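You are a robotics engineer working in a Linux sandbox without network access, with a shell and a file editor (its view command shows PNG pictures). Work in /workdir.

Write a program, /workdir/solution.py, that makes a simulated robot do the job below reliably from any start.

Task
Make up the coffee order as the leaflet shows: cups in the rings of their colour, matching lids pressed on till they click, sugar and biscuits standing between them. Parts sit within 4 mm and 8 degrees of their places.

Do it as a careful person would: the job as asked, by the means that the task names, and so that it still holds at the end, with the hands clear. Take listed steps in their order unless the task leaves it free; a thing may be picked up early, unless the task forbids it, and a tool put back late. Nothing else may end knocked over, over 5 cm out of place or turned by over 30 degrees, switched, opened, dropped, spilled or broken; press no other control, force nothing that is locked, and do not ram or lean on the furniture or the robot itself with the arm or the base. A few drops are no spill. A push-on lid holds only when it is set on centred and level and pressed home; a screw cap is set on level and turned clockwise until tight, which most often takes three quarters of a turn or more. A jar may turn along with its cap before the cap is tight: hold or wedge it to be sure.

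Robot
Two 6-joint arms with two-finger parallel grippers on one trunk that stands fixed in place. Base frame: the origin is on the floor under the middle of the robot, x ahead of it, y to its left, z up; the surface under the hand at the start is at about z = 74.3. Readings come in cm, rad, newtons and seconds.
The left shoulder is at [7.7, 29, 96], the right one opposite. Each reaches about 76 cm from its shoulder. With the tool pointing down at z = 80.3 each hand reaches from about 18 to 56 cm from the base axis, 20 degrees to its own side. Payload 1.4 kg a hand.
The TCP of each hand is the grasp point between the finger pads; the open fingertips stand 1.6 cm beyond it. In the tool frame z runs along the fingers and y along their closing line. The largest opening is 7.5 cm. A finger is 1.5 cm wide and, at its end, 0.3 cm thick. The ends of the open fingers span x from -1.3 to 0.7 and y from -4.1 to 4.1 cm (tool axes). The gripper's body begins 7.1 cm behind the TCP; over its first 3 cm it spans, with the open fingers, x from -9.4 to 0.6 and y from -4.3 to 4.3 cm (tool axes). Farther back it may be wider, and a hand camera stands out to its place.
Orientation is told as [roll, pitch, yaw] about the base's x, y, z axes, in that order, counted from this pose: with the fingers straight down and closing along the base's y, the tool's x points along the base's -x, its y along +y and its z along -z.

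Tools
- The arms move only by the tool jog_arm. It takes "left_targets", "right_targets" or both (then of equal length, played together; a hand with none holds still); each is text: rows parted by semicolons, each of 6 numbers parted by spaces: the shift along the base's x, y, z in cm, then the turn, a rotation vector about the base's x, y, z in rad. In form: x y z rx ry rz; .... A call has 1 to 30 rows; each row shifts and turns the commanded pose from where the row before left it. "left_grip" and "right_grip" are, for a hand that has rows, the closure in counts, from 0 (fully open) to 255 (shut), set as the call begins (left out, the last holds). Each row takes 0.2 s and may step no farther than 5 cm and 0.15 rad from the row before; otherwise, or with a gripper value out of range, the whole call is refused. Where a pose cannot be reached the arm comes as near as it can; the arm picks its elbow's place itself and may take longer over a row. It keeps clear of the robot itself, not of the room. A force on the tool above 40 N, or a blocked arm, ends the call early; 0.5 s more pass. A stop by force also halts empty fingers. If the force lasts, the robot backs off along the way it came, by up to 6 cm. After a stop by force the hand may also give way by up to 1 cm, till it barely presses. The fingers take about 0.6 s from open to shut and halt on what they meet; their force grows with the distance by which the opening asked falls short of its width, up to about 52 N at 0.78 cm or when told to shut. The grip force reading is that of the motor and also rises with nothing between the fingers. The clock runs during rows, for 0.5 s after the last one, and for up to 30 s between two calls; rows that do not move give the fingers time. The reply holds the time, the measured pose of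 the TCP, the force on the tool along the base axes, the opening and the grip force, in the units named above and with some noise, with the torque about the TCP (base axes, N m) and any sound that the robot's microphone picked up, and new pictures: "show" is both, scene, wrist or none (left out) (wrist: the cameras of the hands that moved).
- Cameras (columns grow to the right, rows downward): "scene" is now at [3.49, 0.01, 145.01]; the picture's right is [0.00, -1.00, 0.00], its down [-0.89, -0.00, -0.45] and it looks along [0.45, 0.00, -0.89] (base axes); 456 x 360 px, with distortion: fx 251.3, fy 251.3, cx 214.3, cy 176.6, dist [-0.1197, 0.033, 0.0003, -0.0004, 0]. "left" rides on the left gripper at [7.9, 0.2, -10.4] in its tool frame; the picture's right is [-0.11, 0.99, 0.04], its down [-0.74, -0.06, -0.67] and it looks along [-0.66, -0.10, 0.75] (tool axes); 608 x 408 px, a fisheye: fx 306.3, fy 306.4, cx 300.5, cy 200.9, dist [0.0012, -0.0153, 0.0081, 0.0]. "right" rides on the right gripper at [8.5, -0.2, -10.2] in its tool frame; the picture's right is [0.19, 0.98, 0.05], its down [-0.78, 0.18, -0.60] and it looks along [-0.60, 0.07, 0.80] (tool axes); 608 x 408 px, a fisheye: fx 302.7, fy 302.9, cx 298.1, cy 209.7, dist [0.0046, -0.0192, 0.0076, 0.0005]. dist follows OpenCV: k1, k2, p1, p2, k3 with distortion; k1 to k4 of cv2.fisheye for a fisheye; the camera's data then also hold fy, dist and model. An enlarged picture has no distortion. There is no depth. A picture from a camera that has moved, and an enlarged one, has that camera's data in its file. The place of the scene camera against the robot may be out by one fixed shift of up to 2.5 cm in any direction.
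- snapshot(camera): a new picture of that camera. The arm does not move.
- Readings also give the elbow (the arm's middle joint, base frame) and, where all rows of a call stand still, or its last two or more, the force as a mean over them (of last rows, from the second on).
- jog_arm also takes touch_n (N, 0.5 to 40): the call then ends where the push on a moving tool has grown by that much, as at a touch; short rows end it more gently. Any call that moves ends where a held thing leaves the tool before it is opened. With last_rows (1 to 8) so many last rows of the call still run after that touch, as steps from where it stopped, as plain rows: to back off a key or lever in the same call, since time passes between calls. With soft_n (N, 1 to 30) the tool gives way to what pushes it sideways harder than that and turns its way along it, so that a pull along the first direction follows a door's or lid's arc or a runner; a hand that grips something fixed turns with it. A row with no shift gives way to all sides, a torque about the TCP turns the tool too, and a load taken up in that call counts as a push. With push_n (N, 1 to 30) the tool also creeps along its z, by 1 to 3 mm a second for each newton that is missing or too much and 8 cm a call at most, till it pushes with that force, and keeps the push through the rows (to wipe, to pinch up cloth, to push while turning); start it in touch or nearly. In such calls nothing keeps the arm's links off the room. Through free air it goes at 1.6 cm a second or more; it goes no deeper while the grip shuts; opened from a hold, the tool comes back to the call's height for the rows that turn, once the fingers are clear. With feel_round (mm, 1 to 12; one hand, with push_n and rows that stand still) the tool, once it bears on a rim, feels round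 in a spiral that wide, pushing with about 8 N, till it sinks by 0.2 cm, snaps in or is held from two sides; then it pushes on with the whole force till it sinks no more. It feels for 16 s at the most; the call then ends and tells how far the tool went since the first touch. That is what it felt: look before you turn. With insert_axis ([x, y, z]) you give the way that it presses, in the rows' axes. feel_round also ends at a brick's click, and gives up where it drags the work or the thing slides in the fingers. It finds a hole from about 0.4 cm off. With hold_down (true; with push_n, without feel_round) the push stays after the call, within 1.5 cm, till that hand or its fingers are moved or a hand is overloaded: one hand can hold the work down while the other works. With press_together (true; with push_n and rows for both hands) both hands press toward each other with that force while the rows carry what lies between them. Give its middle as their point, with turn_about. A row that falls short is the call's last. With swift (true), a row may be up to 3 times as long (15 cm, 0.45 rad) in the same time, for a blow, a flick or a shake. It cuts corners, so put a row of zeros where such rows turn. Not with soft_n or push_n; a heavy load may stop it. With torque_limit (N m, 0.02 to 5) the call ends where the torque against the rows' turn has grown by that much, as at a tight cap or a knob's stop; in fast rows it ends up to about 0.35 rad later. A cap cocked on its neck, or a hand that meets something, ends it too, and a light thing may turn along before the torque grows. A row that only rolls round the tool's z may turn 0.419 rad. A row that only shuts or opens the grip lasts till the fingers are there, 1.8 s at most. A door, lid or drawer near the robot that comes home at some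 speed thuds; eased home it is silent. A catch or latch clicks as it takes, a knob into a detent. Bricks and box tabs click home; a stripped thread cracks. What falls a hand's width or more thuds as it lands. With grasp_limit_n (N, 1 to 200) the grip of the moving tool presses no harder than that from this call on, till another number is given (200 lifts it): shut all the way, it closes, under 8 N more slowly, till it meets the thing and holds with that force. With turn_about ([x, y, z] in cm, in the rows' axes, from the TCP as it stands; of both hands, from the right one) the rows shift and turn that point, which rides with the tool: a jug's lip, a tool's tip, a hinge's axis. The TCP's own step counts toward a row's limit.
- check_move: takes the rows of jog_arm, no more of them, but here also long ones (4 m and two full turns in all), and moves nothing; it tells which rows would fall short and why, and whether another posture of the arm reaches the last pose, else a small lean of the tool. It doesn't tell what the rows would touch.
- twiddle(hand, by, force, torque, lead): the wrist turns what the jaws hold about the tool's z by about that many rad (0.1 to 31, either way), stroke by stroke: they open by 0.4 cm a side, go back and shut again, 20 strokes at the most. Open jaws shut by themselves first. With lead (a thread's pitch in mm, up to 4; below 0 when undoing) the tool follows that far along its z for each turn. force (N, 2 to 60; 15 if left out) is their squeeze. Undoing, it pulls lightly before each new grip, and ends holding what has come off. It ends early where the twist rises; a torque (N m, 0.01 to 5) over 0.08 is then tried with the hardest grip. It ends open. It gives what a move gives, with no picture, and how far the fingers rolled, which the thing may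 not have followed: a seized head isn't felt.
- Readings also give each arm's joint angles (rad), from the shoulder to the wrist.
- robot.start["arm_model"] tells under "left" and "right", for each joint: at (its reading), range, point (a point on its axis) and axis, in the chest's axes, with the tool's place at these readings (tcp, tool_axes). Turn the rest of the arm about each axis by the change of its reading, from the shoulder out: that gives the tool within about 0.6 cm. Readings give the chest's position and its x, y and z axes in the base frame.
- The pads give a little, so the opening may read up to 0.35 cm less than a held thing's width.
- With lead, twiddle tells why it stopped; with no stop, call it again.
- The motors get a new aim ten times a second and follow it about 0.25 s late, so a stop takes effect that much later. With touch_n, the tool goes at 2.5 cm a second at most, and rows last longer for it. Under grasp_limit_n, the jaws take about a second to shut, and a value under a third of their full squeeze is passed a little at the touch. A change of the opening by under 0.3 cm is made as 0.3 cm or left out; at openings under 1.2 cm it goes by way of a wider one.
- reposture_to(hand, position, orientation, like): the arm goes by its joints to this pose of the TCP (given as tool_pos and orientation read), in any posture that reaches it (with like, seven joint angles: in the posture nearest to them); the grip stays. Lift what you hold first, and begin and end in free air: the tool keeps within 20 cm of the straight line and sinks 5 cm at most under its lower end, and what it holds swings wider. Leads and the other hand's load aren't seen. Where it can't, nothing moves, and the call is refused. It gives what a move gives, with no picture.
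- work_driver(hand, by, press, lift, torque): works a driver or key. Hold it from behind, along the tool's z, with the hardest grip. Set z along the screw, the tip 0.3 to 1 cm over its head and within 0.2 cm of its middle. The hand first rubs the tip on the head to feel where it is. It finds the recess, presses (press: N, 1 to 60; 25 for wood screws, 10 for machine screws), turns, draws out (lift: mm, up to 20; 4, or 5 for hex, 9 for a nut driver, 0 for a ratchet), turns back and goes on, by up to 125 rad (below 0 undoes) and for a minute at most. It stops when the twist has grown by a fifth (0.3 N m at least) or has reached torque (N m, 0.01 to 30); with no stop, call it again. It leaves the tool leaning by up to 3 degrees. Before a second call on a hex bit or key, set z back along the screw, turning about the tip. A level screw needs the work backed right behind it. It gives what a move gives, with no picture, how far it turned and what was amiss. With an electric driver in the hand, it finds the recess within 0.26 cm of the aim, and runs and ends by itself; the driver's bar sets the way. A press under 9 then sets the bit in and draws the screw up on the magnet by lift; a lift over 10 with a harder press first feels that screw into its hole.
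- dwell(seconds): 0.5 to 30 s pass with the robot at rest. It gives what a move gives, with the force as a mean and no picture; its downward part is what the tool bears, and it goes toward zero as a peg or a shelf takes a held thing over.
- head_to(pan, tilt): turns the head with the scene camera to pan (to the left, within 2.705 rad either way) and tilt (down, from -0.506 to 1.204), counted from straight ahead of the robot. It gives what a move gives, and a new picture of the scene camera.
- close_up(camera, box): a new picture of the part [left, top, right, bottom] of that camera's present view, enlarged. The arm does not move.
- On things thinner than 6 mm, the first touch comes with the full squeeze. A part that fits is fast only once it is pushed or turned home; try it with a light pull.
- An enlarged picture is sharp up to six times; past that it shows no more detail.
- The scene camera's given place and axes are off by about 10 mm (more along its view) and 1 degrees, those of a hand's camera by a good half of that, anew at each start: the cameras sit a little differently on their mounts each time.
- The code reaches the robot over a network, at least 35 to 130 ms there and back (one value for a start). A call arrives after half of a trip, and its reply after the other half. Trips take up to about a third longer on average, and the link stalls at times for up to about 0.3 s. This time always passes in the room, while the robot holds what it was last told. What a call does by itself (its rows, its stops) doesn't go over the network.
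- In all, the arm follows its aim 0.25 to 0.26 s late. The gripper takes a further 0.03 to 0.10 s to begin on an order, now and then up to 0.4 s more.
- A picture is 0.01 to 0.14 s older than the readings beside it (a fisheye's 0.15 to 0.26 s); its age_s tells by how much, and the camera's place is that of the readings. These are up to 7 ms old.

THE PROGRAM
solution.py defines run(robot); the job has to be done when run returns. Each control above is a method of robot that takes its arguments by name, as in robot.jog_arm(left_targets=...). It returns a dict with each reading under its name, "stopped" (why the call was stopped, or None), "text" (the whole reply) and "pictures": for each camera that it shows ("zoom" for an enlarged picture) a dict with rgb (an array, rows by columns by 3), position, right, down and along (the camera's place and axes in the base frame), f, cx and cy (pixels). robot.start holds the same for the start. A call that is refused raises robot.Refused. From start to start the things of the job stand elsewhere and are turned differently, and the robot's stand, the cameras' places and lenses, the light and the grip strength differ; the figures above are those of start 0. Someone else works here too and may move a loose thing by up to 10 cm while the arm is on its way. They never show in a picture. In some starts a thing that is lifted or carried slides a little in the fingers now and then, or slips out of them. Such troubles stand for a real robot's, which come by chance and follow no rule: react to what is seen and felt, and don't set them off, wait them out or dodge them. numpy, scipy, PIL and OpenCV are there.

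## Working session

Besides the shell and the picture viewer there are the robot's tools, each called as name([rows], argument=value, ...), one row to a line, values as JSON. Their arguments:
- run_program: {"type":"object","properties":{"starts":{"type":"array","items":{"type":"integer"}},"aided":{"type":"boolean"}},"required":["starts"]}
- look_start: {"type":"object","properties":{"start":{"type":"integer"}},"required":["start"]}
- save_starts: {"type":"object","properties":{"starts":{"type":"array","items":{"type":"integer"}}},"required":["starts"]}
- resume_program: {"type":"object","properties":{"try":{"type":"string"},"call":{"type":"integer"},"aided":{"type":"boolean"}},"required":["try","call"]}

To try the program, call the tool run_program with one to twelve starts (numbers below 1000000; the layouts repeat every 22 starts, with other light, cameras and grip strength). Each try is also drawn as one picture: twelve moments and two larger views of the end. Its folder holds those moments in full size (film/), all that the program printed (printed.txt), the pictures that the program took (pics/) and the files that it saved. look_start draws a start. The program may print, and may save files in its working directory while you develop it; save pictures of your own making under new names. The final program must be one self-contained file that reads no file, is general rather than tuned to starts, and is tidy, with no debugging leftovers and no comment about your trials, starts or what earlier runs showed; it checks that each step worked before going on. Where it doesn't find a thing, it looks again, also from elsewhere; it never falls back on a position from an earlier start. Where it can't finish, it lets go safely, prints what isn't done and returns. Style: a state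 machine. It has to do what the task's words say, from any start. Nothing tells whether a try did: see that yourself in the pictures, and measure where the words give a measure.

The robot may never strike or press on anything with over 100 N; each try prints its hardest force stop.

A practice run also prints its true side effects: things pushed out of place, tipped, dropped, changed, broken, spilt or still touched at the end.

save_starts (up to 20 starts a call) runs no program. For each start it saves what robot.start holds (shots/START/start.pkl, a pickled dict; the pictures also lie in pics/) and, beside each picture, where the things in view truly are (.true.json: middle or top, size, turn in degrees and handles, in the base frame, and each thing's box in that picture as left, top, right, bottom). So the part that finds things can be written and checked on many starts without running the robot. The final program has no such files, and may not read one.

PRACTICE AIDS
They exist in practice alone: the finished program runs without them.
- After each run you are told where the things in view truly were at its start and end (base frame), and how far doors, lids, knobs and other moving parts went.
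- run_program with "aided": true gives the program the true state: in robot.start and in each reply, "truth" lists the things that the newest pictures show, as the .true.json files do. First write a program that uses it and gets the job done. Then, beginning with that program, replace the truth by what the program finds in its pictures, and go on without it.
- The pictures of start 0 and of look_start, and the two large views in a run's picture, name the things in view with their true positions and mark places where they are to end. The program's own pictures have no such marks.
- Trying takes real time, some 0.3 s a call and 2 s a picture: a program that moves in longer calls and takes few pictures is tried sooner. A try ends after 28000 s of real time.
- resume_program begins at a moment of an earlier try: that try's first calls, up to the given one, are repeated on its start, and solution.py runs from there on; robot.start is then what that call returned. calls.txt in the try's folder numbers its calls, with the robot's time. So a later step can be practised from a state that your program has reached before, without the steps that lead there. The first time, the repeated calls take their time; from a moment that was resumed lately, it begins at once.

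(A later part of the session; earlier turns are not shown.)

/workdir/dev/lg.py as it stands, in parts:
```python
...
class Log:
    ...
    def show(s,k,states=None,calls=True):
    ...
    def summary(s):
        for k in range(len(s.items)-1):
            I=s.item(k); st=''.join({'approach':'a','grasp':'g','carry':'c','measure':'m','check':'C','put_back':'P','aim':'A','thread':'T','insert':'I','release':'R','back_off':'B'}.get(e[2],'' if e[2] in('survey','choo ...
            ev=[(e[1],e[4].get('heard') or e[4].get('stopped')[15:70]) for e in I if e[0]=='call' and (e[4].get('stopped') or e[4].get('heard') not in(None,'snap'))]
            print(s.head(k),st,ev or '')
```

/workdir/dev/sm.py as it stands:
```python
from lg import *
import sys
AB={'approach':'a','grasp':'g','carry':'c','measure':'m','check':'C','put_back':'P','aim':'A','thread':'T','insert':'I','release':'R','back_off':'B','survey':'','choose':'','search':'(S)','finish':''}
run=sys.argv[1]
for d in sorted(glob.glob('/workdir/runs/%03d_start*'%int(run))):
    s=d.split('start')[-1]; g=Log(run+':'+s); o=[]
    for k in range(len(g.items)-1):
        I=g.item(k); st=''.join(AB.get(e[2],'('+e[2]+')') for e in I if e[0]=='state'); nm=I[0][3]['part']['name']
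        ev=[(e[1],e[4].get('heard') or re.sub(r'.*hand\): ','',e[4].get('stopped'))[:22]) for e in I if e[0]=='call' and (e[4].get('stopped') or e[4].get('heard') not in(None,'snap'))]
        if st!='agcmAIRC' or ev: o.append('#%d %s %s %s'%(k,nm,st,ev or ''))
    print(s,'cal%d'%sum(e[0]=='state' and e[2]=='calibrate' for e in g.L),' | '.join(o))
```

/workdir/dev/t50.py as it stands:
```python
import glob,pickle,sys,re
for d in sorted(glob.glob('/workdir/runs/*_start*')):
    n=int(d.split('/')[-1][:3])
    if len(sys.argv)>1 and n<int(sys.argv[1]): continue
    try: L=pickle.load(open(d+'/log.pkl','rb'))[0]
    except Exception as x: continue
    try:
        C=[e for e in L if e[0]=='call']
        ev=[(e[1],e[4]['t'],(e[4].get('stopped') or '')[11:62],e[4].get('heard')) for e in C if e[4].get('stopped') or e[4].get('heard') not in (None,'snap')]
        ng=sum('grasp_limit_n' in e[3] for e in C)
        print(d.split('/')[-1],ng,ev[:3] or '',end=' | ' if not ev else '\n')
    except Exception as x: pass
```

View /workdir/runs/017_start90/film/06_494s.png

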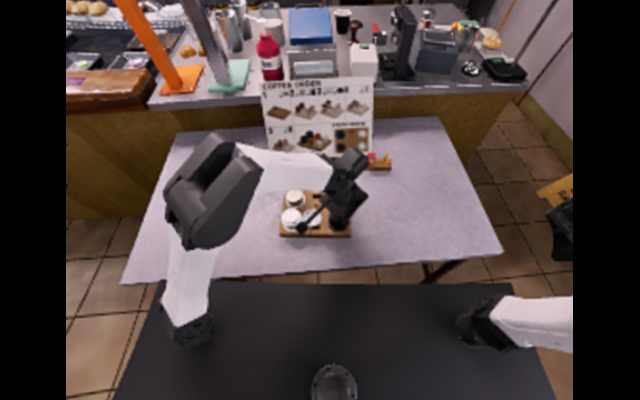

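run_program(starts=[110,111,112,113,114,115,116,117,118,119,8,5], aided=true)

```text
start 110: the program ran to its end; ended at 908 s after 642 calls; force stops 1, the hardest at 40 N; side effects: none; picture: runs/018_start110/film.png
truly, at the start (base frame, cm): cup carrier middle [36.4, -2.5, 75.8], turned -16.0 degrees; black piccolo cup middle [26.2, 21.5, 77.4], turned -111.0 degrees; black piccolo cup middle [38.2, 18.6, 77.4], turned -131.0 degrees; white piccolo cup middle [30.1, -21.4, 77.4], turned -76.0 degrees; white piccolo cup middle [40.7, -23.2, 77.4], turned -111.0 degrees; wrapped biscuit middle [55.5, 23.0, 78.6], turned 103.0 degrees; sugar stick middle [54.1, 29.0, 78.7]; wrapped biscuit middle [54.0, -27.8, 78.6], turned 73.0 degrees; sugar stick middle [53.1, -33.9, 78.7]; black piccolo lid middle [34.5, 34.2, 75.1], turned -78.0 degrees; black piccolo lid middle [45.3, 30.6, 75.1], turned -50.0 degrees; white piccolo lid middle [25.1, -34.5, 75.1], turned -20.0 degrees; white piccolo lid middle [36.5, -37.2, 75.1], turned 7.0 degrees; sugar caddy middle [53.6, -30.7, 75.6], turned -99.0 degrees; sugar caddy middle [54.8, 25.8, 75.6], turned -77.0 degrees; leaflet middle [67.3, -2.8, 87.7], turned -99.0 degrees
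truly, at the end (base frame, cm): cup carrier middle [36.7, -2.6, 75.8], turned -15.0 degrees; black piccolo cup middle [27.7, -5.0, 77.9], turned -110.0 degrees; black piccolo cup middle [30.5, 4.0, 77.9], turned -172.0 degrees; white piccolo cup middle [43.3, -9.2, 77.9], turned -90.0 degrees; white piccolo cup middle [45.9, -0.2, 77.9], turned -83.0 degrees; wrapped biscuit middle [35.1, -8.6, 78.4], turned -14.0 degrees; sugar stick middle [37.3, -0.5, 78.5]; wrapped biscuit middle [38.5, 3.6, 78.4], turned 164.0 degrees; sugar stick middle [36.2, -4.5, 78.5]; black piccolo lid middle [27.7, -5.0, 81.3], turned 165.0 degrees; black piccolo lid middle [30.5, 4.0, 81.3], turned -97.0 degrees; white piccolo lid middle [43.3, -9.2, 81.3], turned 84.0 degrees; white piccolo lid middle [45.9, -0.2, 81.3], turned 60.0 degrees; sugar caddy middle [53.5, -30.7, 75.6], turned -99.0 degrees
The order is made up.
calls 642 views 249 real 1459 cpu 76

start 111: the program ran to its end; ended at 971 s after 678 calls; force stops 0; side effects: none; picture: runs/018_start111/film.png
truly, at the start (base frame, cm): cup carrier middle [46.8, 9.0, 74.6], turned -96.0 degrees; black piccolo cup middle [32.0, 23.4, 76.1], turned -79.0 degrees; black piccolo cup middle [46.7, 28.8, 76.1], turned -94.0 degrees; white piccolo cup middle [32.3, -15.5, 76.1], turned -87.0 degrees; white piccolo cup middle [39.5, -18.3, 76.1], turned -111.0 degrees; wrapped biscuit middle [60.5, 31.5, 77.1], turned 132.0 degrees; sugar stick middle [56.6, 35.7, 77.2]; wrapped biscuit middle [61.7, -10.7, 77.1], turned 96.0 degrees; sugar stick middle [62.3, -16.3, 77.2]; black piccolo lid middle [32.7, 36.3, 73.9], turned -48.0 degrees; black piccolo lid middle [46.5, 38.5, 73.9], turned -71.0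 degrees; white piccolo lid middle [40.4, -27.8, 73.9], turned -25.0 degrees; white piccolo lid middle [50.1, -28.4, 73.9], turned 67.0 degrees; sugar caddy middle [58.7, 33.4, 74.4], turned -48.0 degrees; sugar caddy middle [62.0, -13.3, 74.4], turned -84.0 degrees
truly, at the end (base frame, cm): cup carrier middle [47.2, 9.1, 74.6], turned -96.0 degrees; black piccolo cup middle [43.7, 16.8, 76.5], turned -74.0 degrees; black piccolo cup middle [52.4, 15.9, 76.4], turned -109.0 degrees; white piccolo cup middle [50.9, 1.4, 76.4], turned -60.0 degrees; white piccolo cup middle [42.1, 2.4, 76.4], turned -87.0 degrees; wrapped biscuit middle [53.1, 8.4, 76.9], turned 85.0 degrees; sugar stick middle [49.2, 8.9, 77.0]; wrapped biscuit middle [41.3, 9.7, 76.9], turned 83.0 degrees; sugar stick middle [45.3, 9.3, 77.0]; black piccolo lid middle [43.7, 16.8, 79.7], turned -93.0 degrees; black piccolo lid middle [52.4, 15.9, 79.7], turned -100.0 degrees; white piccolo lid middle [42.1, 2.4, 79.7], turned 13.0 degrees; white piccolo lid middle [50.9, 1.4, 79.7], turned 98.0 degrees
The order is made up.
calls 678 views 273 real 1592 cpu 75

start 112: the program ran to its end; ended at 1075 s after 791 calls; force stops 0; side effects: none; picture: runs/018_start112/film.png
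truly, at the start (base frame, cm): cup carrier middle [41.7, 6.3, 74.6], turned 90.0 degrees; black piccolo cup middle [30.7, 27.8, 76.1], turned 67.0 degrees; black piccolo cup middle [45.8, 25.5, 76.1], turned -69.0 degrees; white piccolo cup middle [40.6, -13.7, 76.1], turned -80.0 degrees; white piccolo cup middle [49.0, -13.6, 76.1], turned -92.0 degrees; wrapped biscuit middle [58.5, 28.5, 77.1], turned 115.0 degrees; sugar stick middle [56.2, 33.6, 77.2]; wrapped biscuit middle [63.5, -13.1, 77.1], turned 89.0 degrees; sugar stick middle [63.3, -18.7, 77.2]; black piccolo lid middle [33.1, 39.9, 74.0], turned -65.0 degrees; black piccolo lid middle [51.1, 45.0, 74.0], turned -62.0 degrees; white piccolo lid middle [40.9, -24.9, 74.0], turned -52.0 degrees; white piccolo lid middle [55.6, -27.4, 74.0], turned 100.0 degrees; sugar caddy middle [63.4, -15.7, 74.4], turned -91.0 degrees
truly, at the end (base frame, cm): cup carrier middle [41.9, 6.5, 74.6], turned 90.0 degrees; black piccolo cup middle [46.1, -0.8, 76.5], turned 69.0 degrees; black piccolo cup middle [37.7, -0.7, 76.5], turned -109.0 degrees; white piccolo cup middle [46.4, 13.8, 76.5], turned -52.0 degrees; white piccolo cup middle [37.8, 13.8, 76.5], turned -59.0 degrees; wrapped biscuit middle [36.2, 6.5, 76.9], turned 91.0 degrees; sugar stick middle [40.0, 6.4, 77.0]; wrapped biscuit middle [47.6, 6.3, 76.9], turned 90.0 degrees; sugar stick middle [44.0, 6.3, 76.9]; black piccolo lid middle [46.1, -0.8, 79.6], turned -136.0 degrees; black piccolo lid middle [37.7, -0.7, 79.6], turned -126.0 degrees; white piccolo lid middle [46.4, 13.8, 79.6], turned -12.0 degrees; white piccolo lid middle [37.8, 13.8, 79.6], turned 152.0 degrees
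The order is made up.
calls 791 views 338 real 1777 cpu 90

start 113: the program ran to its end; ended at 945 s after 642 calls; force stops 0; side effects: none; picture: runs/018_start113/film.png
truly, at the start (base frame, cm): cup carrier middle [42.6, 0.1, 75.3], turned -175.0 degrees; black piccolo cup middle [36.1, 23.3, 76.8], turned -85.0 degrees; black piccolo cup middle [59.6, 15.6, 76.8], turned -60.0 degrees; white piccolo cup middle [31.6, -16.5, 76.8], turned -106.0 degrees; white piccolo cup middle [43.8, -19.2, 76.8], turned -37.0 degrees; wrapped biscuit middle [64.9, 26.1, 77.9], turned 86.0 degrees; sugar stick middle [65.1, 31.8, 78.0]; wrapped biscuit middle [66.2, -17.5, 77.9], turned 66.0 degrees; sugar stick middle [63.8, -22.7, 78.0]; black piccolo lid middle [41.4, 37.2, 74.6], turned 138.0 degrees; black piccolo lid middle [50.1, 27.3, 74.6], turned -92.0 degrees; white piccolo lid middle [39.4, -34.4, 74.6], turned -22.0 degrees; white piccolo lid middle [56.0, -32.3, 74.6], turned 60.0 degrees
truly, at the end (base frame, cm): cup carrier middle [42.8, 0.1, 75.3], turned -176.0 degrees; black piccolo cup middle [50.0, 5.0, 77.2], turned -104.0 degrees; black piccolo cup middle [50.7, -3.8, 77.2], turned -83.0 degrees; white piccolo cup middle [35.8, -4.7, 77.2], turned -94.0 degrees; white piccolo cup middle [35.1, 3.9, 77.2], turned -4.0 degrees; wrapped biscuit middle [42.4, 6.0, 77.7], turned 5.0 degrees; sugar stick middle [43.1, -1.9, 77.8]; wrapped biscuit middle [43.2, -5.8, 77.7], turned -177.0 degrees; sugar stick middle [42.7, 2.1, 77.8]; black piccolo lid middle [50.7, -3.8, 80.5], turned 90.0 degrees; black piccolo lid middle [50.0, 5.0, 80.5], turned -118.0 degrees; white piccolo lid middle [35.8, -4.7, 80.5], turned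 25.0 degrees; white piccolo lid middle [35.1, 3.9, 80.5], turned 111.0 degrees
The order is made up.
calls 642 views 254 real 1513 cpu 77

start 114: the program did not end by itself; ended at 879 s after 645 calls; force stops 0; side effects: none; picture: runs/018_start114/film.png
truly, at the start (base frame, cm): cup carrier middle [33.3, 2.5, 75.9], turned -115.0 degrees; black piccolo cup middle [31.3, 22.0, 77.5], turned -101.0 degrees; black piccolo cup middle [39.0, 22.6, 77.5], turned -105.0 degrees; white piccolo cup middle [24.7, -18.9, 77.5], turned 180.0 degrees; white piccolo cup middle [49.6, -16.4, 77.5], turned -111.0 degrees; wrapped biscuit middle [52.6, 22.5, 78.6], turned 108.0 degrees; sugar stick middle [50.6, 28.2, 78.7]; wrapped biscuit middle [52.8, -26.4, 78.6], turned 111.0 degrees; sugar stick middle [54.9, -31.9, 78.7]; black piccolo lid middle [31.3, 34.6, 75.2], turned -51.0 degrees; black piccolo lid middle [42.7, 34.1, 75.2], turned -155.0 degrees; white piccolo lid middle [23.8, -35.2, 75.2], turned 24.0 degrees; white piccolo lid middle [38.3, -27.7, 75.2], turned -6.0 degrees; sugar caddy middle [53.8, -29.0, 75.7], turned -69.0 degrees; leaflet middle [66.1, -1.1, 86.8], turned -88.0 degrees; sugar caddy middle [51.7, 25.2, 75.7], turned -70.0 degrees
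truly, at the end (base frame, cm): cup carrier middle [33.6, 2.5, 75.9], turned -116.0 degrees; black piccolo cup middle [32.9, 11.4, 77.9], turned -107.0 degrees; black piccolo cup middle [41.0, 7.4, 77.9], turned -126.0 degrees; white piccolo cup middle [26.1, -2.6, 77.9], turned 178.0 degrees; white piccolo cup middle [34.4, -6.5, 77.9], turned -91.0 degrees; wrapped biscuit middle [39.1, -0.2, 78.4], turned 63.0 degrees; sugar stick middle [35.6, 1.5, 78.5]; wrapped biscuit middle [27.9, 5.3, 78.4], turned 65.0 degrees; sugar stick middle [31.7, 3.4, 78.5]; black piccolo lid middle [32.9, 11.4, 81.3], turned -117.0 degrees; black piccolo lid middle [41.0, 7.4, 81.3], turned 167.0 degrees; white piccolo lid middle [26.1, -2.6, 81.3], turned 154.0 degrees; white piccolo lid middle [34.4, -6.5, 81.3], turned 31.0 degrees
The order is made up.

start 115: the program ran to its end; ended at 1019 s after 715 calls; force stops 0; side effects: none; picture: runs/018_start115/film.png
truly, at the start (base frame, cm): cup carrier middle [46.0, 8.2, 75.1], turned 92.0 degrees; black piccolo cup middle [28.5, 25.2, 76.6], turned -66.0 degrees; black piccolo cup middle [37.0, 26.6, 76.6], turned -77.0 degrees; white piccolo cup middle [40.6, -18.8, 76.6], turned -69.0 degrees; white piccolo cup middle [50.0, -12.4, 76.6], turned -80.0 degrees; wrapped biscuit middle [61.6, 31.4, 77.7], turned 80.0 degrees; sugar stick middle [62.6, 37.0, 77.8]; wrapped biscuit middle [59.8, -23.7, 77.7], turned 107.0 degrees; sugar stick middle [61.4, -29.1, 77.8]; black piccolo lid middle [31.6, 38.9, 74.4], turned -94.0 degrees; black piccolo lid middle [48.5, 27.6, 74.4], turned -22.0 degrees; white piccolo lid middle [35.7, -28.2, 74.4], turned 22.0 degrees; white piccolo lid middle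 [51.4, -27.0, 74.4], turned 50.0 degrees; sugar caddy middle [60.5, -26.2, 74.9], turned -73.0 degrees
truly, at the end (base frame, cm): cup carrier middle [46.6, 8.7, 75.1], turned 92.0 degrees; black piccolo cup middle [51.1, 1.5, 77.0], turned -38.0 degrees; black piccolo cup middle [42.5, 1.0, 77.0], turned -110.0 degrees; white piccolo cup middle [42.2, 16.0, 77.0], turned -38.0 degrees; white piccolo cup middle [50.6, 16.0, 77.0], turned -56.0 degrees; wrapped biscuit middle [52.4, 8.8, 77.5], turned 92.0 degrees; sugar stick middle [48.7, 8.7, 77.6]; wrapped biscuit middle [40.7, 8.5, 77.5], turned 91.0 degrees; sugar stick middle [44.7, 8.7, 77.6]; black piccolo lid middle [51.1, 1.5, 80.2], turned -149.0 degrees; black piccolo lid middle [42.5, 1.0, 80.2], turned -57.0 degrees; white piccolo lid middle [42.2, 16.0, 80.2], turned 71.0 degrees; white piccolo lid middle [50.6, 16.0, 80.2], turned 91.0 degrees
The order is made up.
calls 715 views 293 real 1687 cpu 81

start 116: the program ran to its end; ended at 996 s after 692 calls; force stops 0; side effects: none; picture: runs/018_start116/film.png
truly, at the start (base frame, cm): cup carrier middle [49.8, -3.7, 74.7], turned -97.0 degrees; black piccolo cup middle [42.2, 21.2, 76.2], turned -87.0 degrees; black piccolo cup middle [52.1, 15.0, 76.2], turned -85.0 degrees; white piccolo cup middle [29.6, -19.4, 76.2], turned -100.0 degrees; white piccolo cup middle [46.8, -23.7, 76.2], turned 148.0 degrees; wrapped biscuit middle [62.6, 19.8, 77.3], turned 110.0 degrees; sugar stick middle [61.1, 25.3, 77.4]; wrapped biscuit middle [55.3, -30.6, 77.3], turned 98.0 degrees; sugar stick middle [56.1, -36.2, 77.4]; black piccolo lid middle [34.2, 27.5, 74.1], turned -53.0 degrees; black piccolo lid middle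 [53.1, 26.7, 74.1], turned -155.0 degrees; white piccolo lid middle [32.8, -30.2, 74.1], turned -38.0 degrees; white piccolo lid middle [45.0, -37.1, 74.1], turned 50.0 degrees; sugar caddy middle [55.7, -33.3, 74.5], turned -82.0 degrees
truly, at the end (base frame, cm): cup carrier middle [50.2, -3.7, 74.7], turned -97.0 degrees; black piccolo cup middle [55.5, 2.9, 76.6], turned -105.0 degrees; black piccolo cup middle [46.6, 4.2, 76.6], turned -101.0 degrees; white piccolo cup middle [45.1, -10.5, 76.6], turned -121.0 degrees; white piccolo cup middle [53.6, -11.5, 76.6], turned 157.0 degrees; wrapped biscuit middle [44.4, -3.1, 77.1], turned 83.0 degrees; sugar stick middle [52.2, -4.1, 77.2]; wrapped biscuit middle [55.9, -4.4, 77.1], turned 81.0 degrees; sugar stick middle [48.2, -3.5, 77.2]; black piccolo lid middle [46.6, 4.2, 79.8], turned -81.0 degrees; black piccolo lid middle [55.5, 2.9, 79.8], turned 180.0 degrees; white piccolo lid middle [45.1, -10.5, 79.8], turned -24.0 degrees; white piccolo lid middle [53.6, -11.5, 79.8], turned 80.0 degrees
The order is made up.
calls 692 views 279 real 1593 cpu 82

start 117: the program ran to its end; ended at 888 s after 625 calls; force stops 0; side effects: none; picture: runs/018_start117/film.png
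truly, at the start (base frame, cm): cup carrier middle [33.3, 4.8, 75.2], turned -177.0 degrees; black piccolo cup middle [21.8, 23.5, 76.8], turned -96.0 degrees; black piccolo cup middle [36.4, 20.4, 76.8], turned -83.0 degrees; white piccolo cup middle [29.4, -17.5, 76.8], turned -80.0 degrees; white piccolo cup middle [37.9, -16.8, 76.8], turned -120.0 degrees; wrapped biscuit middle [52.6, 25.4, 77.9], turned 76.0 degrees; sugar stick middle [54.0, 31.2, 78.0]; wrapped biscuit middle [47.4, -26.0, 77.9], turned 75.0 degrees; sugar stick middle [45.9, -31.8, 78.0]; black piccolo lid middle [31.6, 36.1, 74.5], turned -142.0 degrees; black piccolo lid middle [44.2, 33.3, 74.5], turned -65.0 degrees; white piccolo lid middle [26.0, -31.3, 74.5], turned -13.0 degrees; white piccolo lid middle [34.9, -34.8, 74.5], turned 41.0 degrees; sugar caddy middle [53.3, 28.1, 75.0], turned -104.0 degrees; sugar caddy middle [46.7, -28.7, 75.0], turned -105.0 degrees; leaflet middle [66.2, 0.4, 87.9], turned -100.0 degrees
truly, at the end (base frame, cm): cup carrier middle [33.7, 5.0, 75.1], turned -178.0 degrees; black piccolo cup middle [41.5, 9.9, 77.1], turned -144.0 degrees; black piccolo cup middle [41.8, 0.5, 77.1], turned -105.0 degrees; white piccolo cup middle [25.9, 9.4, 77.1], turned -56.0 degrees; white piccolo cup middle [26.2, 0.1, 77.1], turned -73.0 degrees; wrapped biscuit middle [33.9, -1.3, 77.7], turned 2.0 degrees; sugar stick middle [33.8, 2.8, 77.8]; wrapped biscuit middle [33.6, 11.2, 77.7], turned -178.0 degrees; sugar stick middle [33.7, 7.1, 77.8]; black piccolo lid middle [41.5, 9.9, 80.6], turned 152.0 degrees; black piccolo lid middle [41.8, 0.5, 80.6], turned -110.0 degrees; white piccolo lid middle [25.9, 9.4, 80.6], turned 115.0 degrees; white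 piccolo lid middle [26.2, 0.1, 80.6], turned 107.0 degrees; sugar caddy middle [46.7, -28.7, 75.0], turned -105.0 degrees
The order is made up.
calls 625 views 245 real 1430 cpu 75

start 118: the program ran to its end; ended at 990 s after 715 calls; force stops 1, the hardest at 40 N; side effects: none; picture: runs/018_start118/film.png
truly, at the start (base frame, cm): cup carrier middle [39.1, 3.1, 74.7], turned -96.0 degrees; black piccolo cup middle [30.8, 25.0, 76.4], turned 127.0 degrees; black piccolo cup middle [44.4, 24.6, 76.4], turned -85.0 degrees; white piccolo cup middle [32.4, -16.3, 76.4], turned -65.0 degrees; white piccolo cup middle [41.7, -16.9, 76.4], turned -10.0 degrees; wrapped biscuit middle [56.0, 30.5, 77.6], turned -94.0 degrees; sugar stick middle [55.8, 36.9, 77.7]; wrapped biscuit middle [53.6, -19.0, 77.6], turned 88.0 degrees; sugar stick middle [54.1, -25.4, 77.7]; black piccolo lid middle [31.1, 38.7, 73.9], turned -22.0 degrees; black piccolo lid middle [45.4, 35.1, 73.9], turned -58.0 degrees; white piccolo lid middle [27.4, -29.8, 73.9], turned 31.0 degrees; white piccolo lid middle [44.1, -33.7, 73.9], turned 52.0 degrees; sugar caddy middle [53.8, -22.0, 74.4], turned -86.0 degrees
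truly, at the end (base frame, cm): cup carrier middle [39.4, 3.0, 74.6], turned -96.0 degrees; black piccolo cup middle [35.3, 12.0, 76.8], turned 131.0 degrees; black piccolo cup middle [45.3, 10.6, 76.8], turned -106.0 degrees; white piccolo cup middle [33.8, -4.8, 76.8], turned -50.0 degrees; white piccolo cup middle [43.6, -5.8, 76.8], turned 2.0 degrees; wrapped biscuit middle [46.1, 2.1, 77.3], turned -96.0 degrees; sugar stick middle [41.7, 2.8, 77.5]; wrapped biscuit middle [32.7, 3.9, 77.3], turned 84.0 degrees; sugar stick middle [37.2, 3.2, 77.5]; black piccolo lid middle [35.3, 12.0, 80.5], turned -73.0 degrees; black piccolo lid middle [45.3, 10.6, 80.5], turned -91.0 degrees; white piccolo lid middle [33.8, -4.8, 80.5], turned 120.0 degrees; white piccolo lid middle [43.6, -5.8, 80.5], turned 89.0 degrees
The order is made up.
calls 715 views 276 real 1621 cpu 75

start 119: the program ran to its end; ended at 906 s after 643 calls; force stops 0; side effects: none; picture: runs/018_start119/film.png
truly, at the start (base frame, cm): cup carrier middle [37.1, 0.4, 74.9], turned 176.0 degrees; black piccolo cup middle [31.0, 26.3, 76.5], turned -24.0 degrees; black piccolo cup middle [43.2, 24.8, 76.5], turned -90.0 degrees; white piccolo cup middle [27.3, -18.0, 76.5], turned -87.0 degrees; white piccolo cup middle [44.4, -17.3, 76.5], turned -14.0 degrees; wrapped biscuit middle [53.6, 20.3, 77.6], turned -87.0 degrees; sugar stick middle [54.2, 26.2, 77.7]; wrapped biscuit middle [52.9, -20.9, 77.6], turned 117.0 degrees; sugar stick middle [55.6, -26.2, 77.7]; black piccolo lid middle [31.4, 34.6, 74.2], turned -48.0 degrees; black piccolo lid middle [52.0, 38.5, 74.2], turned -4.0 degrees; white piccolo lid middle [26.6, -26.9, 74.2], turned -9.0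 degrees; white piccolo lid middle [36.1, -28.1, 74.2], turned 113.0 degrees; sugar caddy middle [53.9, 23.1, 74.7], turned -96.0 degrees; sugar caddy middle [54.2, -23.4, 74.7], turned -63.0 degrees; leaflet middle [70.2, 5.8, 85.9], turned -93.0 degrees
truly, at the end (base frame, cm): cup carrier middle [37.3, 0.5, 74.9], turned 175.0 degrees; black piccolo cup middle [45.4, 4.5, 76.9], turned -28.0 degrees; black piccolo cup middle [44.7, -4.5, 76.9], turned -126.0 degrees; white piccolo cup middle [29.3, -3.3, 76.9], turned -77.0 degrees; white piccolo cup middle [29.9, 5.7, 76.9], turned 26.0 degrees; wrapped biscuit middle [36.9, -5.5, 77.4], turned 175.0 degrees; sugar stick middle [37.2, -1.6, 77.5]; wrapped biscuit middle [37.8, 6.7, 77.4], turned 176.0 degrees; sugar stick middle [37.5, 2.6, 77.5]; black piccolo lid middle [45.4, 4.5, 80.2], turned -116.0 degrees; black piccolo lid middle [44.7, -4.5, 80.2], turned -55.0 degrees; white piccolo lid middle [29.3, -3.3, 80.2], turned -16.0 degrees; white piccolo lid middle [29.9, 5.7, 80.2], turned 172.0 degrees
The order is made up.
calls 643 views 250 real 1470 cpu 72

start 8: the program ran to its end; ended at 1402 s after 972 calls; force stops 0; side effects: none; picture: runs/018_start8/film.png
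truly, at the start (base frame, cm): cup carrier middle [39.1, 3.1, 74.7], turned -96.0 degrees; black piccolo cup middle [30.8, 25.0, 76.4], turned 127.0 degrees; black piccolo cup middle [44.4, 24.6, 76.4], turned -85.0 degrees; white piccolo cup middle [32.4, -16.3, 76.4], turned -65.0 degrees; white piccolo cup middle [41.7, -16.9, 76.4], turned -10.0 degrees; wrapped biscuit middle [56.0, 30.4, 77.6], turned -94.0 degrees; sugar stick middle [55.8, 36.9, 77.7]; wrapped biscuit middle [53.6, -19.0, 77.6], turned 88.0 degrees; sugar stick middle [54.1, -25.4, 77.7]; black piccolo lid middle [31.1, 38.7, 73.9], turned -22.0 degrees; black piccolo lid middle [45.4, 35.1, 73.9], turned -58.0 degrees; white piccolo lid middle [27.4, -29.8, 73.9], turned 31.0 degrees; white piccolo lid middle [44.1, -33.7, 73.9], turned 52.0 degrees; sugar caddy middle [55.9, 33.4, 74.4], turned -88.0 degrees; sugar caddy middle [53.8, -22.0, 74.4], turned -86.0 degrees; leaflet middle [68.4, 2.9, 86.9], turned -90.0 degrees
truly, at the end (base frame, cm): cup carrier middle [39.3, 3.1, 74.6], turned -96.0 degrees; black piccolo cup middle [35.4, 11.8, 76.8], turned 131.0 degrees; black piccolo cup middle [45.2, 10.8, 76.8], turned -102.0 degrees; white piccolo cup middle [33.6, -4.7, 76.8], turned -49.0 degrees; white piccolo cup middle [43.3, -5.8, 76.8], turned 3.0 degrees; wrapped biscuit middle [46.0, 2.3, 77.3], turned -95.0 degrees; sugar stick middle [41.5, 2.9, 77.5]; wrapped biscuit middle [32.7, 3.9, 77.3], turned 83.0 degrees; sugar stick middle [37.1, 3.4, 77.5]; black piccolo lid middle [35.4, 11.8, 80.5], turned -84.0 degrees; black piccolo lid middle [45.2, 10.8, 80.5], turned -90.0 degrees; white piccolo lid middle [43.3, -5.8, 80.5], turned 112.0 degrees; white piccolo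 lid middle [43.1, -13.9, 75.5], turned 88.0 degrees
Not done: white lid
calls 972 views 410 real 2150 cpu 110

start 5: the program ran to its end; ended at 1083 s after 736 calls; force stops 0; side effects: none; picture: runs/018_start5/film.png
truly, at the start (base frame, cm): cup carrier middle [46.0, 8.2, 75.1], turned 92.0 degrees; black piccolo cup middle [28.5, 25.2, 76.6], turned -66.0 degrees; black piccolo cup middle [36.9, 26.6, 76.6], turned -77.0 degrees; white piccolo cup middle [40.6, -18.8, 76.6], turned -69.0 degrees; white piccolo cup middle [50.0, -12.4, 76.6], turned -80.0 degrees; wrapped biscuit middle [61.6, 31.4, 77.7], turned 80.0 degrees; sugar stick middle [62.6, 37.1, 77.8]; wrapped biscuit middle [59.8, -23.6, 77.7], turned 107.0 degrees; sugar stick middle [61.4, -29.1, 77.8]; black piccolo lid middle [31.6, 39.0, 74.4], turned -94.0 degrees; black piccolo lid middle [48.5, 27.6, 74.4], turned -22.0 degrees; white piccolo lid middle [35.7, -28.1, 74.4], turned 22.0 degrees; white piccolo lid middle [51.4, -27.0, 74.4], turned 50.0 degrees; sugar caddy middle [62.1, 34.1, 74.9], turned -100.0 degrees
truly, at the end (base frame, cm): cup carrier middle [46.5, 8.4, 75.1], turned 92.0 degrees; black piccolo cup middle [51.0, 1.2, 77.0], turned -39.0 degrees; black piccolo cup middle [42.3, 0.7, 77.0], turned -111.0 degrees; white piccolo cup middle [42.0, 15.8, 77.0], turned -36.0 degrees; white piccolo cup middle [50.8, 16.0, 77.0], turned -54.0 degrees; wrapped biscuit middle [52.4, 8.6, 77.5], turned 93.0 degrees; sugar stick middle [48.5, 8.4, 77.6]; wrapped biscuit middle [40.6, 8.2, 77.5], turned 92.0 degrees; sugar stick middle [44.5, 8.4, 77.6]; black piccolo lid middle [51.0, 1.2, 80.2], turned -171.0 degrees; black piccolo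 lid middle [42.3, 0.7, 80.2], turned -57.0 degrees; white piccolo lid middle [42.0, 15.8, 80.2], turned 70.0 degrees; white piccolo lid middle [50.8, 16.0, 80.2], turned 91.0 degrees
The order is made up.
calls 736 views 312 real 1829 cpu 81
```

```bash
cd /workdir/dev; export OMP_NUM_THREADS=1; ls -la ../runs/018_start114 ../runs/018_start8 | grep -v '^d'; cat ../runs/018_start114/printed.txt; tail -3 ../runs/018_start114/calls.txt | cut -c1-200; python3 t50.py 18; python3 sm.py 18 2>&1 | tail -14
```

```text
../runs/018_start114:
total 92952
-rw-r--r--  1 agent agent    12983 Jan  1  1970 calls.txt
-rw-r--r--  1 agent agent  1563597 Jan  1  1970 film.png
-rw-r--r--  1 agent agent 93480186 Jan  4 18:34 log.pkl
-rw-r--r--  1 agent agent       22 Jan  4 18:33 printed.txt
-rw-r--r--  1 agent agent    76771 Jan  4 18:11 solution.py

../runs/018_start8:
total 350740
-rw-r--r--  1 agent agent     20055 Jan  1  1970 calls.txt
-rw-r--r--  1 agent agent   1621368 Jan  1  1970 film.png
-rw-r--r--  1 agent agent 357375659 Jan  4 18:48 log.pkl
-rw-r--r--  1 agent agent        58 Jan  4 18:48 printed.txt
-rw-r--r--  1 agent agent     76771 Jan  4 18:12 solution.py
The order is made up.
643 878.8 s close_up
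644 878.9 s close_up
645 879.0 s close_up
018_start110 13 [(275, 406.9, 'row 1 (right hand): the force on the tool passed it', None)]
018_start111 12  | 018_start112 13  | 018_start113 12  | 018_start115 12  | 018_start116 13 [(289, 443.4, '', 'thud')]
018_start117 13 [(274, 409.9, 'row 1 (right hand): the held thing left the tool; t', None)]
018_start118 12 [(366, 525.2, 'row 4 (left hand): the force on the tool passed its', None)]
018_start119 12  | 018_start5 12  | 018_start8 15 [(254, 392.8, 'row 14 (right hand): the held thing left the tool; ', None), (412, 655.4, '', 'thud'), (429, 679.1, 'row 5 (left hand): the held thing left the tool; th', None)]
110 cal1 #5 white lid agcmAIRC [(275, 'the force on the tool ')] | #7 black lid aB  | #9 sugar stick agcmATIRC  | #10 sugar stick agcmATIRC 
111 cal1 #5 white lid agcmAAIRC  | #8 sugar stick agcmAAATIRC  | #9 sugar stick agcmATmATIRC 
112 cal1 #1 white cup aB  | #4 white cup aB  | #11 sugar stick agcmATmATmAATIRC  | #12 sugar stick agcmATmATmATIRC 
113 cal1 #6 black lid agcmAAIRC  | #8 sugar stick agcmAATIRC  | #9 sugar stick agcmATIRC 
Traceback (most recent call last):
  File "/workdir/dev/sm.py", line 6, in <module>
    s=d.split('start')[-1]; g=Log(run+':'+s); o=[]
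                              ~~~^^^^^^^^^^^
  File "/workdir/dev/lg.py", line 9, in __init__
    s.L,s.V,s.start=pickle.load(open(d+'/log.pkl','rb'))
                    ~~~~~~~~~~~^^^^^^^^^^^^^^^^^^^^^^^^^
EOFError: Ran out of input
```

```bash
cd /workdir/dev; export OMP_NUM_THREADS=1; rm ../runs/018_start114/log.pkl; cat sm.py; ls ../runs/018_start114/pics | wc -l; ls ../runs/018_start114/pics | tail -4; python3 -c "
from lg import *
for s in (110,112,116,117,118,8):
    g=Log('18:%d'%s); print('==',s)
    import io,contextlib
    b=io.StringIO()
    with contextlib.redirect_stdout(b): g.summary()
    for l in b.getvalue().splitlines():
        if 'lid' in l: print(l)
"
```

```text
from lg import *
import sys
AB={'approach':'a','grasp':'g','carry':'c','measure':'m','check':'C','put_back':'P','aim':'A','thread':'T','insert':'I','release':'R','back_off':'B','survey':'','choose':'','search':'(S)','finish':''}
run=sys.argv[1]
for d in sorted(glob.glob('/workdir/runs/%03d_start*'%int(run))):
    s=d.split('start')[-1]; g=Log(run+':'+s); o=[]
    for k in range(len(g.items)-1):
        I=g.item(k); st=''.join(AB.get(e[2],'('+e[2]+')') for e in I if e[0]=='state'); nm=I[0][3]['part']['name']
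        ev=[(e[1],e[4].get('heard') or re.sub(r'.*hand\): ','',e[4].get('stopped'))[:22]) for e in I if e[0]=='call' and (e[4].get('stopped') or e[4].get('heard') not in(None,'snap'))]
        if st!='agcmAIRC' or ev: o.append('#%d %s %s %s'%(k,nm,st,ev or ''))
    print(s,'cal%d'%sum(e[0]=='state' and e[2]=='calibrate' for e in g.L),' | '.join(o))
504
696_zoom.json
696_zoom.png
697_zoom.json
697_zoom.png
== 110
#4 call 216 white lid right merit 2.0 lean 20 at [35.1 -36.8] hd -13 -> [43.8 -0.2] hd 38 agcmAIRC 
#5 call 264 white lid right merit 1.5 lean 20 at [23.9 -34.0] hd -73 -> [41.4 -9.1] hd 31 agcmAIRC [(275, '1 (right hand): the force on the tool passed its limit ')]
#6 call 311 black lid left merit 2.0 lean 20 at [43.6 30.7] hd 1 -> [28.7 4.6] hd -48 agcmAIRC 
#7 call 355 black lid left merit 2.0 lean 20 at [32.9 34.2] hd 9 -> [26.2 -4.3] hd -59 aB 
#8 call 364 black lid left merit 1.8 lean 15 at [27.4 41.0] hd 51 -> [26.3 -4.4] hd -59 agcmAIRC 
== 112
#7 call 277 white lid right merit 2.0 lean 20 at [54.2 -27.2] hd 3 -> [36.0 13.2] hd 55 agcmAIRC 
#8 call 322 white lid right merit 1.6 lean 30 at [39.3 -24.7] hd 9 -> [44.4 13.2] hd 48 agcmAIRC 
#9 call 368 black lid left merit 2.0 lean 20 at [49.5 44.7] hd 19 -> [36.2 -0.3] hd -45 agcmAIRC 
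#10 call 409 black lid left merit 1.9 lean 20 at [31.7 39.5] hd 32 -> [44.5 -0.3] hd -38 agcmAIRC 
== 116
#5 call 224 white lid right merit 2.0 lean 20 at [45.1 -37.0] hd -10 -> [53.3 -11.5] hd 21 agcmAIRC 
#6 call 270 white lid right merit 1.8 lean 15 at [33.0 -30.0] hd -0 -> [45.0 -10.4] hd 27 agB [(289, 'thud')]
#7 call 292 white lid right merit 1.9 lean 20 at [33.1 -30.0] hd 12 -> [44.8 -10.5] hd 27 agcmAIRC 
#8 call 338 black lid left merit 2.0 lean 20 at [34.4 27.6] hd -5 -> [46.5 4.6] hd -32 agcmAIRC 
#9 call 382 black lid left merit 1.8 lean 25 at [53.1 26.8] hd -4 -> [55.2 3.3] hd -28 agcmAIRC 
== 117
#4 call 218 white lid right merit 2.0 lean 20 at [34.7 -35.0] hd -10 -> [25.8 -0.6] hd 56 agcmAIRC 
#5 call 263 white lid right merit 1.5 lean 20 at [25.9 -31.2] hd -64 -> [25.4 8.5] hd 63 agcmAIRC [(274, '1 (right hand): the held thing left the tool; the comma')]
#6 call 310 black lid left merit 2.0 lean 20 at [43.8 32.7] hd 4 -> [41.3 0.6] hd -40 agcmAIRC 
#7 call 352 black lid left merit 1.8 lean 20 at [31.4 35.4] hd 36 -> [41.0 9.8] hd -30 agcmAIRC 
== 118
#4 call 233 white lid right merit 2.0 lean 20 at [45.0 -33.3] hd -5 -> [44.1 -5.6] hd 33 agcmAIRC 
#5 call 282 white lid right merit 1.6 lean 10 at [28.6 -29.4] hd -46 -> [34.7 -4.6] hd 42 agcmAIRC 
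#6 call 324 black lid left merit 2.0 lean 20 at [46.5 35.2] hd 7 -> [45.8 11.2] hd -25 agcmAImAIRC [(366, '4 (left hand): the force on the tool passed its limit a')]
#7 call 394 black lid left merit 1.8 lean 15 at [32.4 38.7] hd 30 -> [36.5 12.2] hd -30 aB 
#8 call 403 black lid left merit 2.0 lean 20 at [37.4 42.9] hd 22 -> [36.3 12.3] hd -30 agcmAIRC 
== 8
#4 call 234 white lid right merit 2.0 lean 20 at [44.7 -33.6] hd -5 -> [43.7 -6.0] hd 33 agccmB [(254, '14 (right hand): the held thing left the tool; the comm')]
#5 call 262 white lid right merit 1.6 lean 10 at [28.3 -29.8] hd -48 -> [43.9 -5.8] hd 33 agcmAIRC 
#6 call 306 white lid right merit 1.5 lean 30 at [44.7 -14.0] hd 71 -> [33.8 -5.2] hd 42 aB 
#7 call 315 white lid left merit 1.0 lean 46 at [62.3 0.4] hd -52 -> [33.6 -4.0] hd -51 aB 
#8 call 324 black lid left merit 2.0 lean 20 at [45.7 35.0] hd 7 -> [45.3 11.0] hd -26 agB 
#9 call 345 black lid left merit 2.0 lean 20 at [45.3 35.2] hd 7 -> [45.3 11.0] hd -26 agcmAIRC 
#10 call 393 black lid left merit 1.8 lean 15 at [31.5 38.3] hd 30 -> [35.7 11.9] hd -31 agB [(412, 'thud')]
#11 call 415 black lid left merit 1.9 lean 20 at [31.7 38.4] hd 30 -> [35.5 11.9] hd -31 agcmAIRC(search) [(429, '5 (left hand): the held thing left the tool; the comman')]
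#12 call 477 white lid right merit 0.5 lean 46 at [56.9 -17.5] hd 38 -> [33.6 -5.5] hd 42 aB(search) 
#13 call 500 white lid right merit 0.8 lean 50 at [67.0 -9.2] hd 7 -> [33.5 -5.6] hd 42 aB 
#14 call 509 white lid right merit 1.2 lean 25 at [60.1 -23.6] hd -5 -> [34.0 -5.2] hd 42 aB(search)(search) 
#15 call 546 white lid right merit 0.6 lean 54 at [68.1 -4.4] hd 22 -> [33.5 -5.6] hd 42 aB(search)(search) 
```

```bash
cd /workdir/dev; export OMP_NUM_THREADS=1; python3 -c "
from lg import *
g=Log('18:110'); g.show(5,states=['grasp'])
g=Log('18:116'); g.show(6,states=['approach','grasp'])
g=Log('18:117'); g.show(5,states=['grasp'])
g=Log('18:8'); g.show(8,states=['grasp']); g.show(11,states=['grasp']);  g.show(4,states=['carry'])
" | cut -c1-190
```

```text
#5 call 264 white lid right merit 1.5 lean 20 at [23.9 -34.0] hd -73 -> [41.4 -9.1] hd 31
-- grasp
273 [0.01 -0.01 -1.01]  -> [23.49 -33.80 2.64] F [0 -0 1] w6.30 g0 T[25.1 -34.5 75.1]0 
274 [0.00 -0.00 -0.27]  -> [23.65 -33.87 2.43] F [-0 0 2] w6.30 g0 T[25.1 -34.5 75.1]0 
275 [0.00 0.00 0.00] {'grasp_limit_n': 12, 'grip': 255} -> [23.63 -33.88 2.47] F [1 0 0] w6.01 g0 T[25.2 -34.5 75.1]0 {'stopped': 'stopped in row 1 (right hand): the force on the tool passed
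276 [0.00 0.00 0.00] {'grasp_limit_n': 12, 'grip': 255} -> [23.66 -33.91 2.50] F [0 0 1] w5.42 g9 T[25.1 -34.6 75.1]0 
277 [0.11 -0.01 2.54]  -> [23.66 -33.87 4.83] F [-1 0 -0] w5.42 g8 T[25.1 -34.6 77.4]0 
278 [-0.05 0.02 7.23]  -> [23.69 -33.91 11.98] F [0 0 -1] w5.42 g8 T[25.0 -34.5 84.6]0 
     v105 white lid m0.98 n50 d[0.00 0.02 -0.05] r[-0.0 0.1 -0.0] at [23.75 -34.20 9.44]
     v105 white lid m0.79 n37 d[0.14 -0.32 -0.13] r[4.4 2.0 -0.0] at [23.89 -34.54 9.37]
#6 call 270 white lid right merit 1.8 lean 15 at [33.0 -30.0] hd -0 -> [45.0 -10.4] hd 27
-- approach
271 [12.81 16.99 -13.43] {'grip': 53} -> [32.77 -30.13 13.48] F [-1 0 1] w5.98 g0 T[32.8 -30.2 74.1]0 
272 [0.03 -0.01 -6.88]  -> [32.90 -30.10 6.85] F [-0 -0 1] w5.98 g0 T[32.8 -30.2 74.1]0 
     v104 white lid m1.00 n53 d[-0.28 0.08 0.01] r[0.0 -0.0 -0.0] at [32.94 -29.96 0.01]
274 [-0.12 0.17 -1.61]  -> [32.75 -30.04 5.10] F [-0 0 0] w5.98 g0 T[32.8 -30.2 74.1]0 
     v105 white lid m0.98 n53 d[0.00 -0.02 0.02] r[-0.0 -0.0 -0.0] at [32.94 -29.97 0.01]
276 [0.04 0.09 -0.90]  -> [32.89 -30.00 4.21] F [-0 1 0] w5.98 g0 T[32.8 -30.2 74.1]0 
     v106 white lid m0.98 n53 d[-0.00 0.01 0.02] r[0.0 0.0 -0.0] at [32.93 -29.96 0.01]
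278 [-0.12 0.16 -0.61]  -> [32.67 -29.88 3.61] F [-1 -0 0] w5.98 g0 T[32.8 -30.2 74.1]0 
-- grasp
279 [0.01 -0.01 -1.00]  -> [32.76 -29.84 2.68] F [1 0 1] w5.98 g0 T[32.8 -30.2 74.1]0 
280 [0.00 -0.00 -0.33]  -> [32.77 -29.79 2.46] F [-1 1 4] w5.98 g0 T[32.8 -30.2 74.1]0 
281 [0.00 -0.00 -0.15]  -> [32.77 -29.83 2.44] F [-2 0 4] w5.98 g0 T[32.8 -30.2 74.1]0 
282 [0.00 -0.00 -0.15]  -> [32.77 -29.81 2.42] F [-3 1 7] w5.98 g0 T[32.8 -30.2 74.1]0 
283 [0.00 -0.00 -0.15]  -> [32.77 -29.80 2.42] F [-2 0 8] w5.98 g0 T[32.8 -30.2 74.1]0 
284 [0.00 -0.00 -0.15]  -> [32.77 -29.78 2.41] F [-1 1 10] w5.98 g0 T[32.8 -30.2 74.1]0 
285 [0.00 -0.00 -0.15]  -> [32.80 -29.92 2.30] F [-2 -0 8] w5.98 g1 T[32.8 -30.2 74.1]0 
286 [0.00 0.00 0.00] {'grasp_limit_n': 12, 'grip': 255} -> [32.83 -29.93 2.29] F [-2 -1 11] w5.88 g10 T[32.8 -30.2 74.1]0 
#5 call 263 white lid right merit 1.5 lean 20 at [25.9 -31.2] hd -64 -> [25.4 8.5] hd 63
-- grasp
272 [0.00 0.03 -1.00]  -> [25.85 -31.40 2.67] F [0 0 2] w6.29 g0 T[26.0 -31.3 74.5]0 
273 [0.00 0.01 -0.24]  -> [25.83 -31.40 2.40] F [-0 1 1] w6.29 g0 T[26.0 -31.3 74.5]0 
274 [0.00 0.00 0.00] {'grasp_limit_n': 12, 'grip': 255} -> [25.82 -31.36 2.47] F [-0 0 -0] w5.28 g14 T[26.0 -31.3 74.5]0 {'stopped': 'stopped in row 1 (right hand): the held thing left the t
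275 [0.00 0.00 0.00] {'grasp_limit_n': 12, 'grip': 255} -> [25.82 -31.37 2.47] F [0 -0 0] w5.28 g14 T[26.0 -31.3 74.5]0 
276 [0.13 -0.05 2.54]  -> [25.80 -31.39 4.81] F [-1 0 0] w5.28 g14 T[25.9 -31.3 76.8]0 
277 [0.01 -0.06 6.93]  -> [25.82 -31.36 11.68] F [1 -1 -1] w5.28 g14 T[25.9 -31.4 83.6]0 
     v105 white lid m0.92 n46 d[0.03 -0.06 -0.10] r[-0.1 -0.1 0.0] at [25.96 -31.66 9.23]
     v105 white lid m0.92 n45 d[0.04 -0.07 -0.12] r[-0.3 -0.2 0.0] at [25.97 -31.67 9.21]
#8 call 324 black lid left merit 2.0 lean 20 at [45.7 35.0] hd 7 -> [45.3 11.0] hd -26
-- grasp
333 [-0.00 -0.00 -1.00]  -> [45.53 35.06 3.00] F [-0 0 1] w6.60 g0 T[45.4 35.1 73.9]0 
334 [0.00 -0.00 -0.55]  -> [45.55 35.06 2.59] F [-1 -0 2] w6.60 g0 T[45.4 35.1 73.9]0 
335 [0.00 -0.00 -0.15]  -> [45.56 35.04 2.57] F [-0 -0 3] w6.60 g0 T[45.4 35.1 73.9]0 
336 [0.00 -0.00 -0.15]  -> [45.92 35.07 2.56] F [0 1 2] w6.61 g0 T[45.4 35.1 73.9]0 
337 [0.00 -0.00 -0.15]  -> [46.13 35.13 2.54] F [-0 -1 3] w6.61 g0 T[45.4 35.1 73.9]0 
338 [0.00 -0.00 -0.15]  -> [46.76 35.18 2.45] F [-0 -0 1] w6.61 g1 T[45.4 35.1 73.9]0 
339 [0.00 0.00 0.00] {'grasp_limit_n': 12, 'grip': 255} -> [46.97 35.25 2.61] F [0 -0 4] w5.17 g15 T[45.4 35.1 73.9]0 
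#11 call 415 black lid left merit 1.9 lean 20 at [31.7 38.4] hd 30 -> [35.5 11.9] hd -31
-- grasp
424 [0.00 0.00 -1.00]  -> [31.62 38.61 2.85] F [0 -0 0] w6.60 g0 T[31.5 38.8 73.9]0 
425 [0.00 0.00 -0.41]  -> [31.62 38.57 2.57] F [-2 1 4] w6.61 g1 T[31.5 38.8 73.9]0 
426 [0.00 0.00 -0.15]  -> [31.63 38.59 2.55] F [-1 -1 4] w6.61 g1 T[31.5 38.8 73.9]0 
427 [0.00 0.00 -0.15]  -> [31.65 38.56 2.53] F [-3 0 5] w6.61 g1 T[31.5 38.8 73.9]0 
428 [0.00 0.00 -0.15]  -> [31.64 38.60 2.50] F [-4 -1 9] w6.63 g1 T[31.5 38.8 73.9]0 
429 [0.00 0.00 0.00] {'grasp_limit_n': 12, 'grip': 255} -> [31.73 38.72 2.61] F [0 -0 0] w5.73 g12 T[31.5 38.8 73.9]0 {'stopped': 'stopped in row 5 (left hand): the held thing left the tool;
430 [0.00 0.00 0.00] {'grasp_limit_n': 12, 'grip': 255} -> [31.74 38.70 2.61] F [-0 -2 1] w5.73 g12 T[31.5 38.8 73.9]0 
431 [0.12 0.03 2.56]  -> [31.73 38.76 4.96] F [1 0 -1] w5.73 g12 T[31.5 38.9 76.2]0 
432 [-0.01 -0.05 7.61]  -> [31.79 38.75 12.47] F [0 1 -1] w5.73 g12 T[31.5 38.9 83.7]0 
     v146 black lid m0.98 n48 d[-0.04 -0.02 -0.06] r[0.0 0.1 0.0] at [31.88 38.80 9.87]
     v146 black lid m0.98 n48 d[-0.04 -0.02 -0.07] r[0.1 0.1 -0.0] at [31.89 38.81 9.86]
#4 call 234 white lid right merit 2.0 lean 20 at [44.7 -33.6] hd -5 -> [43.7 -6.0] hd 33
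-- carry
254 [-0.51 26.95 -0.21]  -> [43.95 -9.18 12.81] F [-1 -2 -1] w2.56 g0 T[43.0 -13.8 75.5]28 {'stopped': 'stopped in row 14 (right hand): the held thing left the tool; the commanded pose is no
-- carry
255 [-0.36 3.28 -0.12]  -> [43.53 -5.78 12.94] F [3 1 -1] w0.00 g21 T[43.0 -13.8 75.5]28 
```

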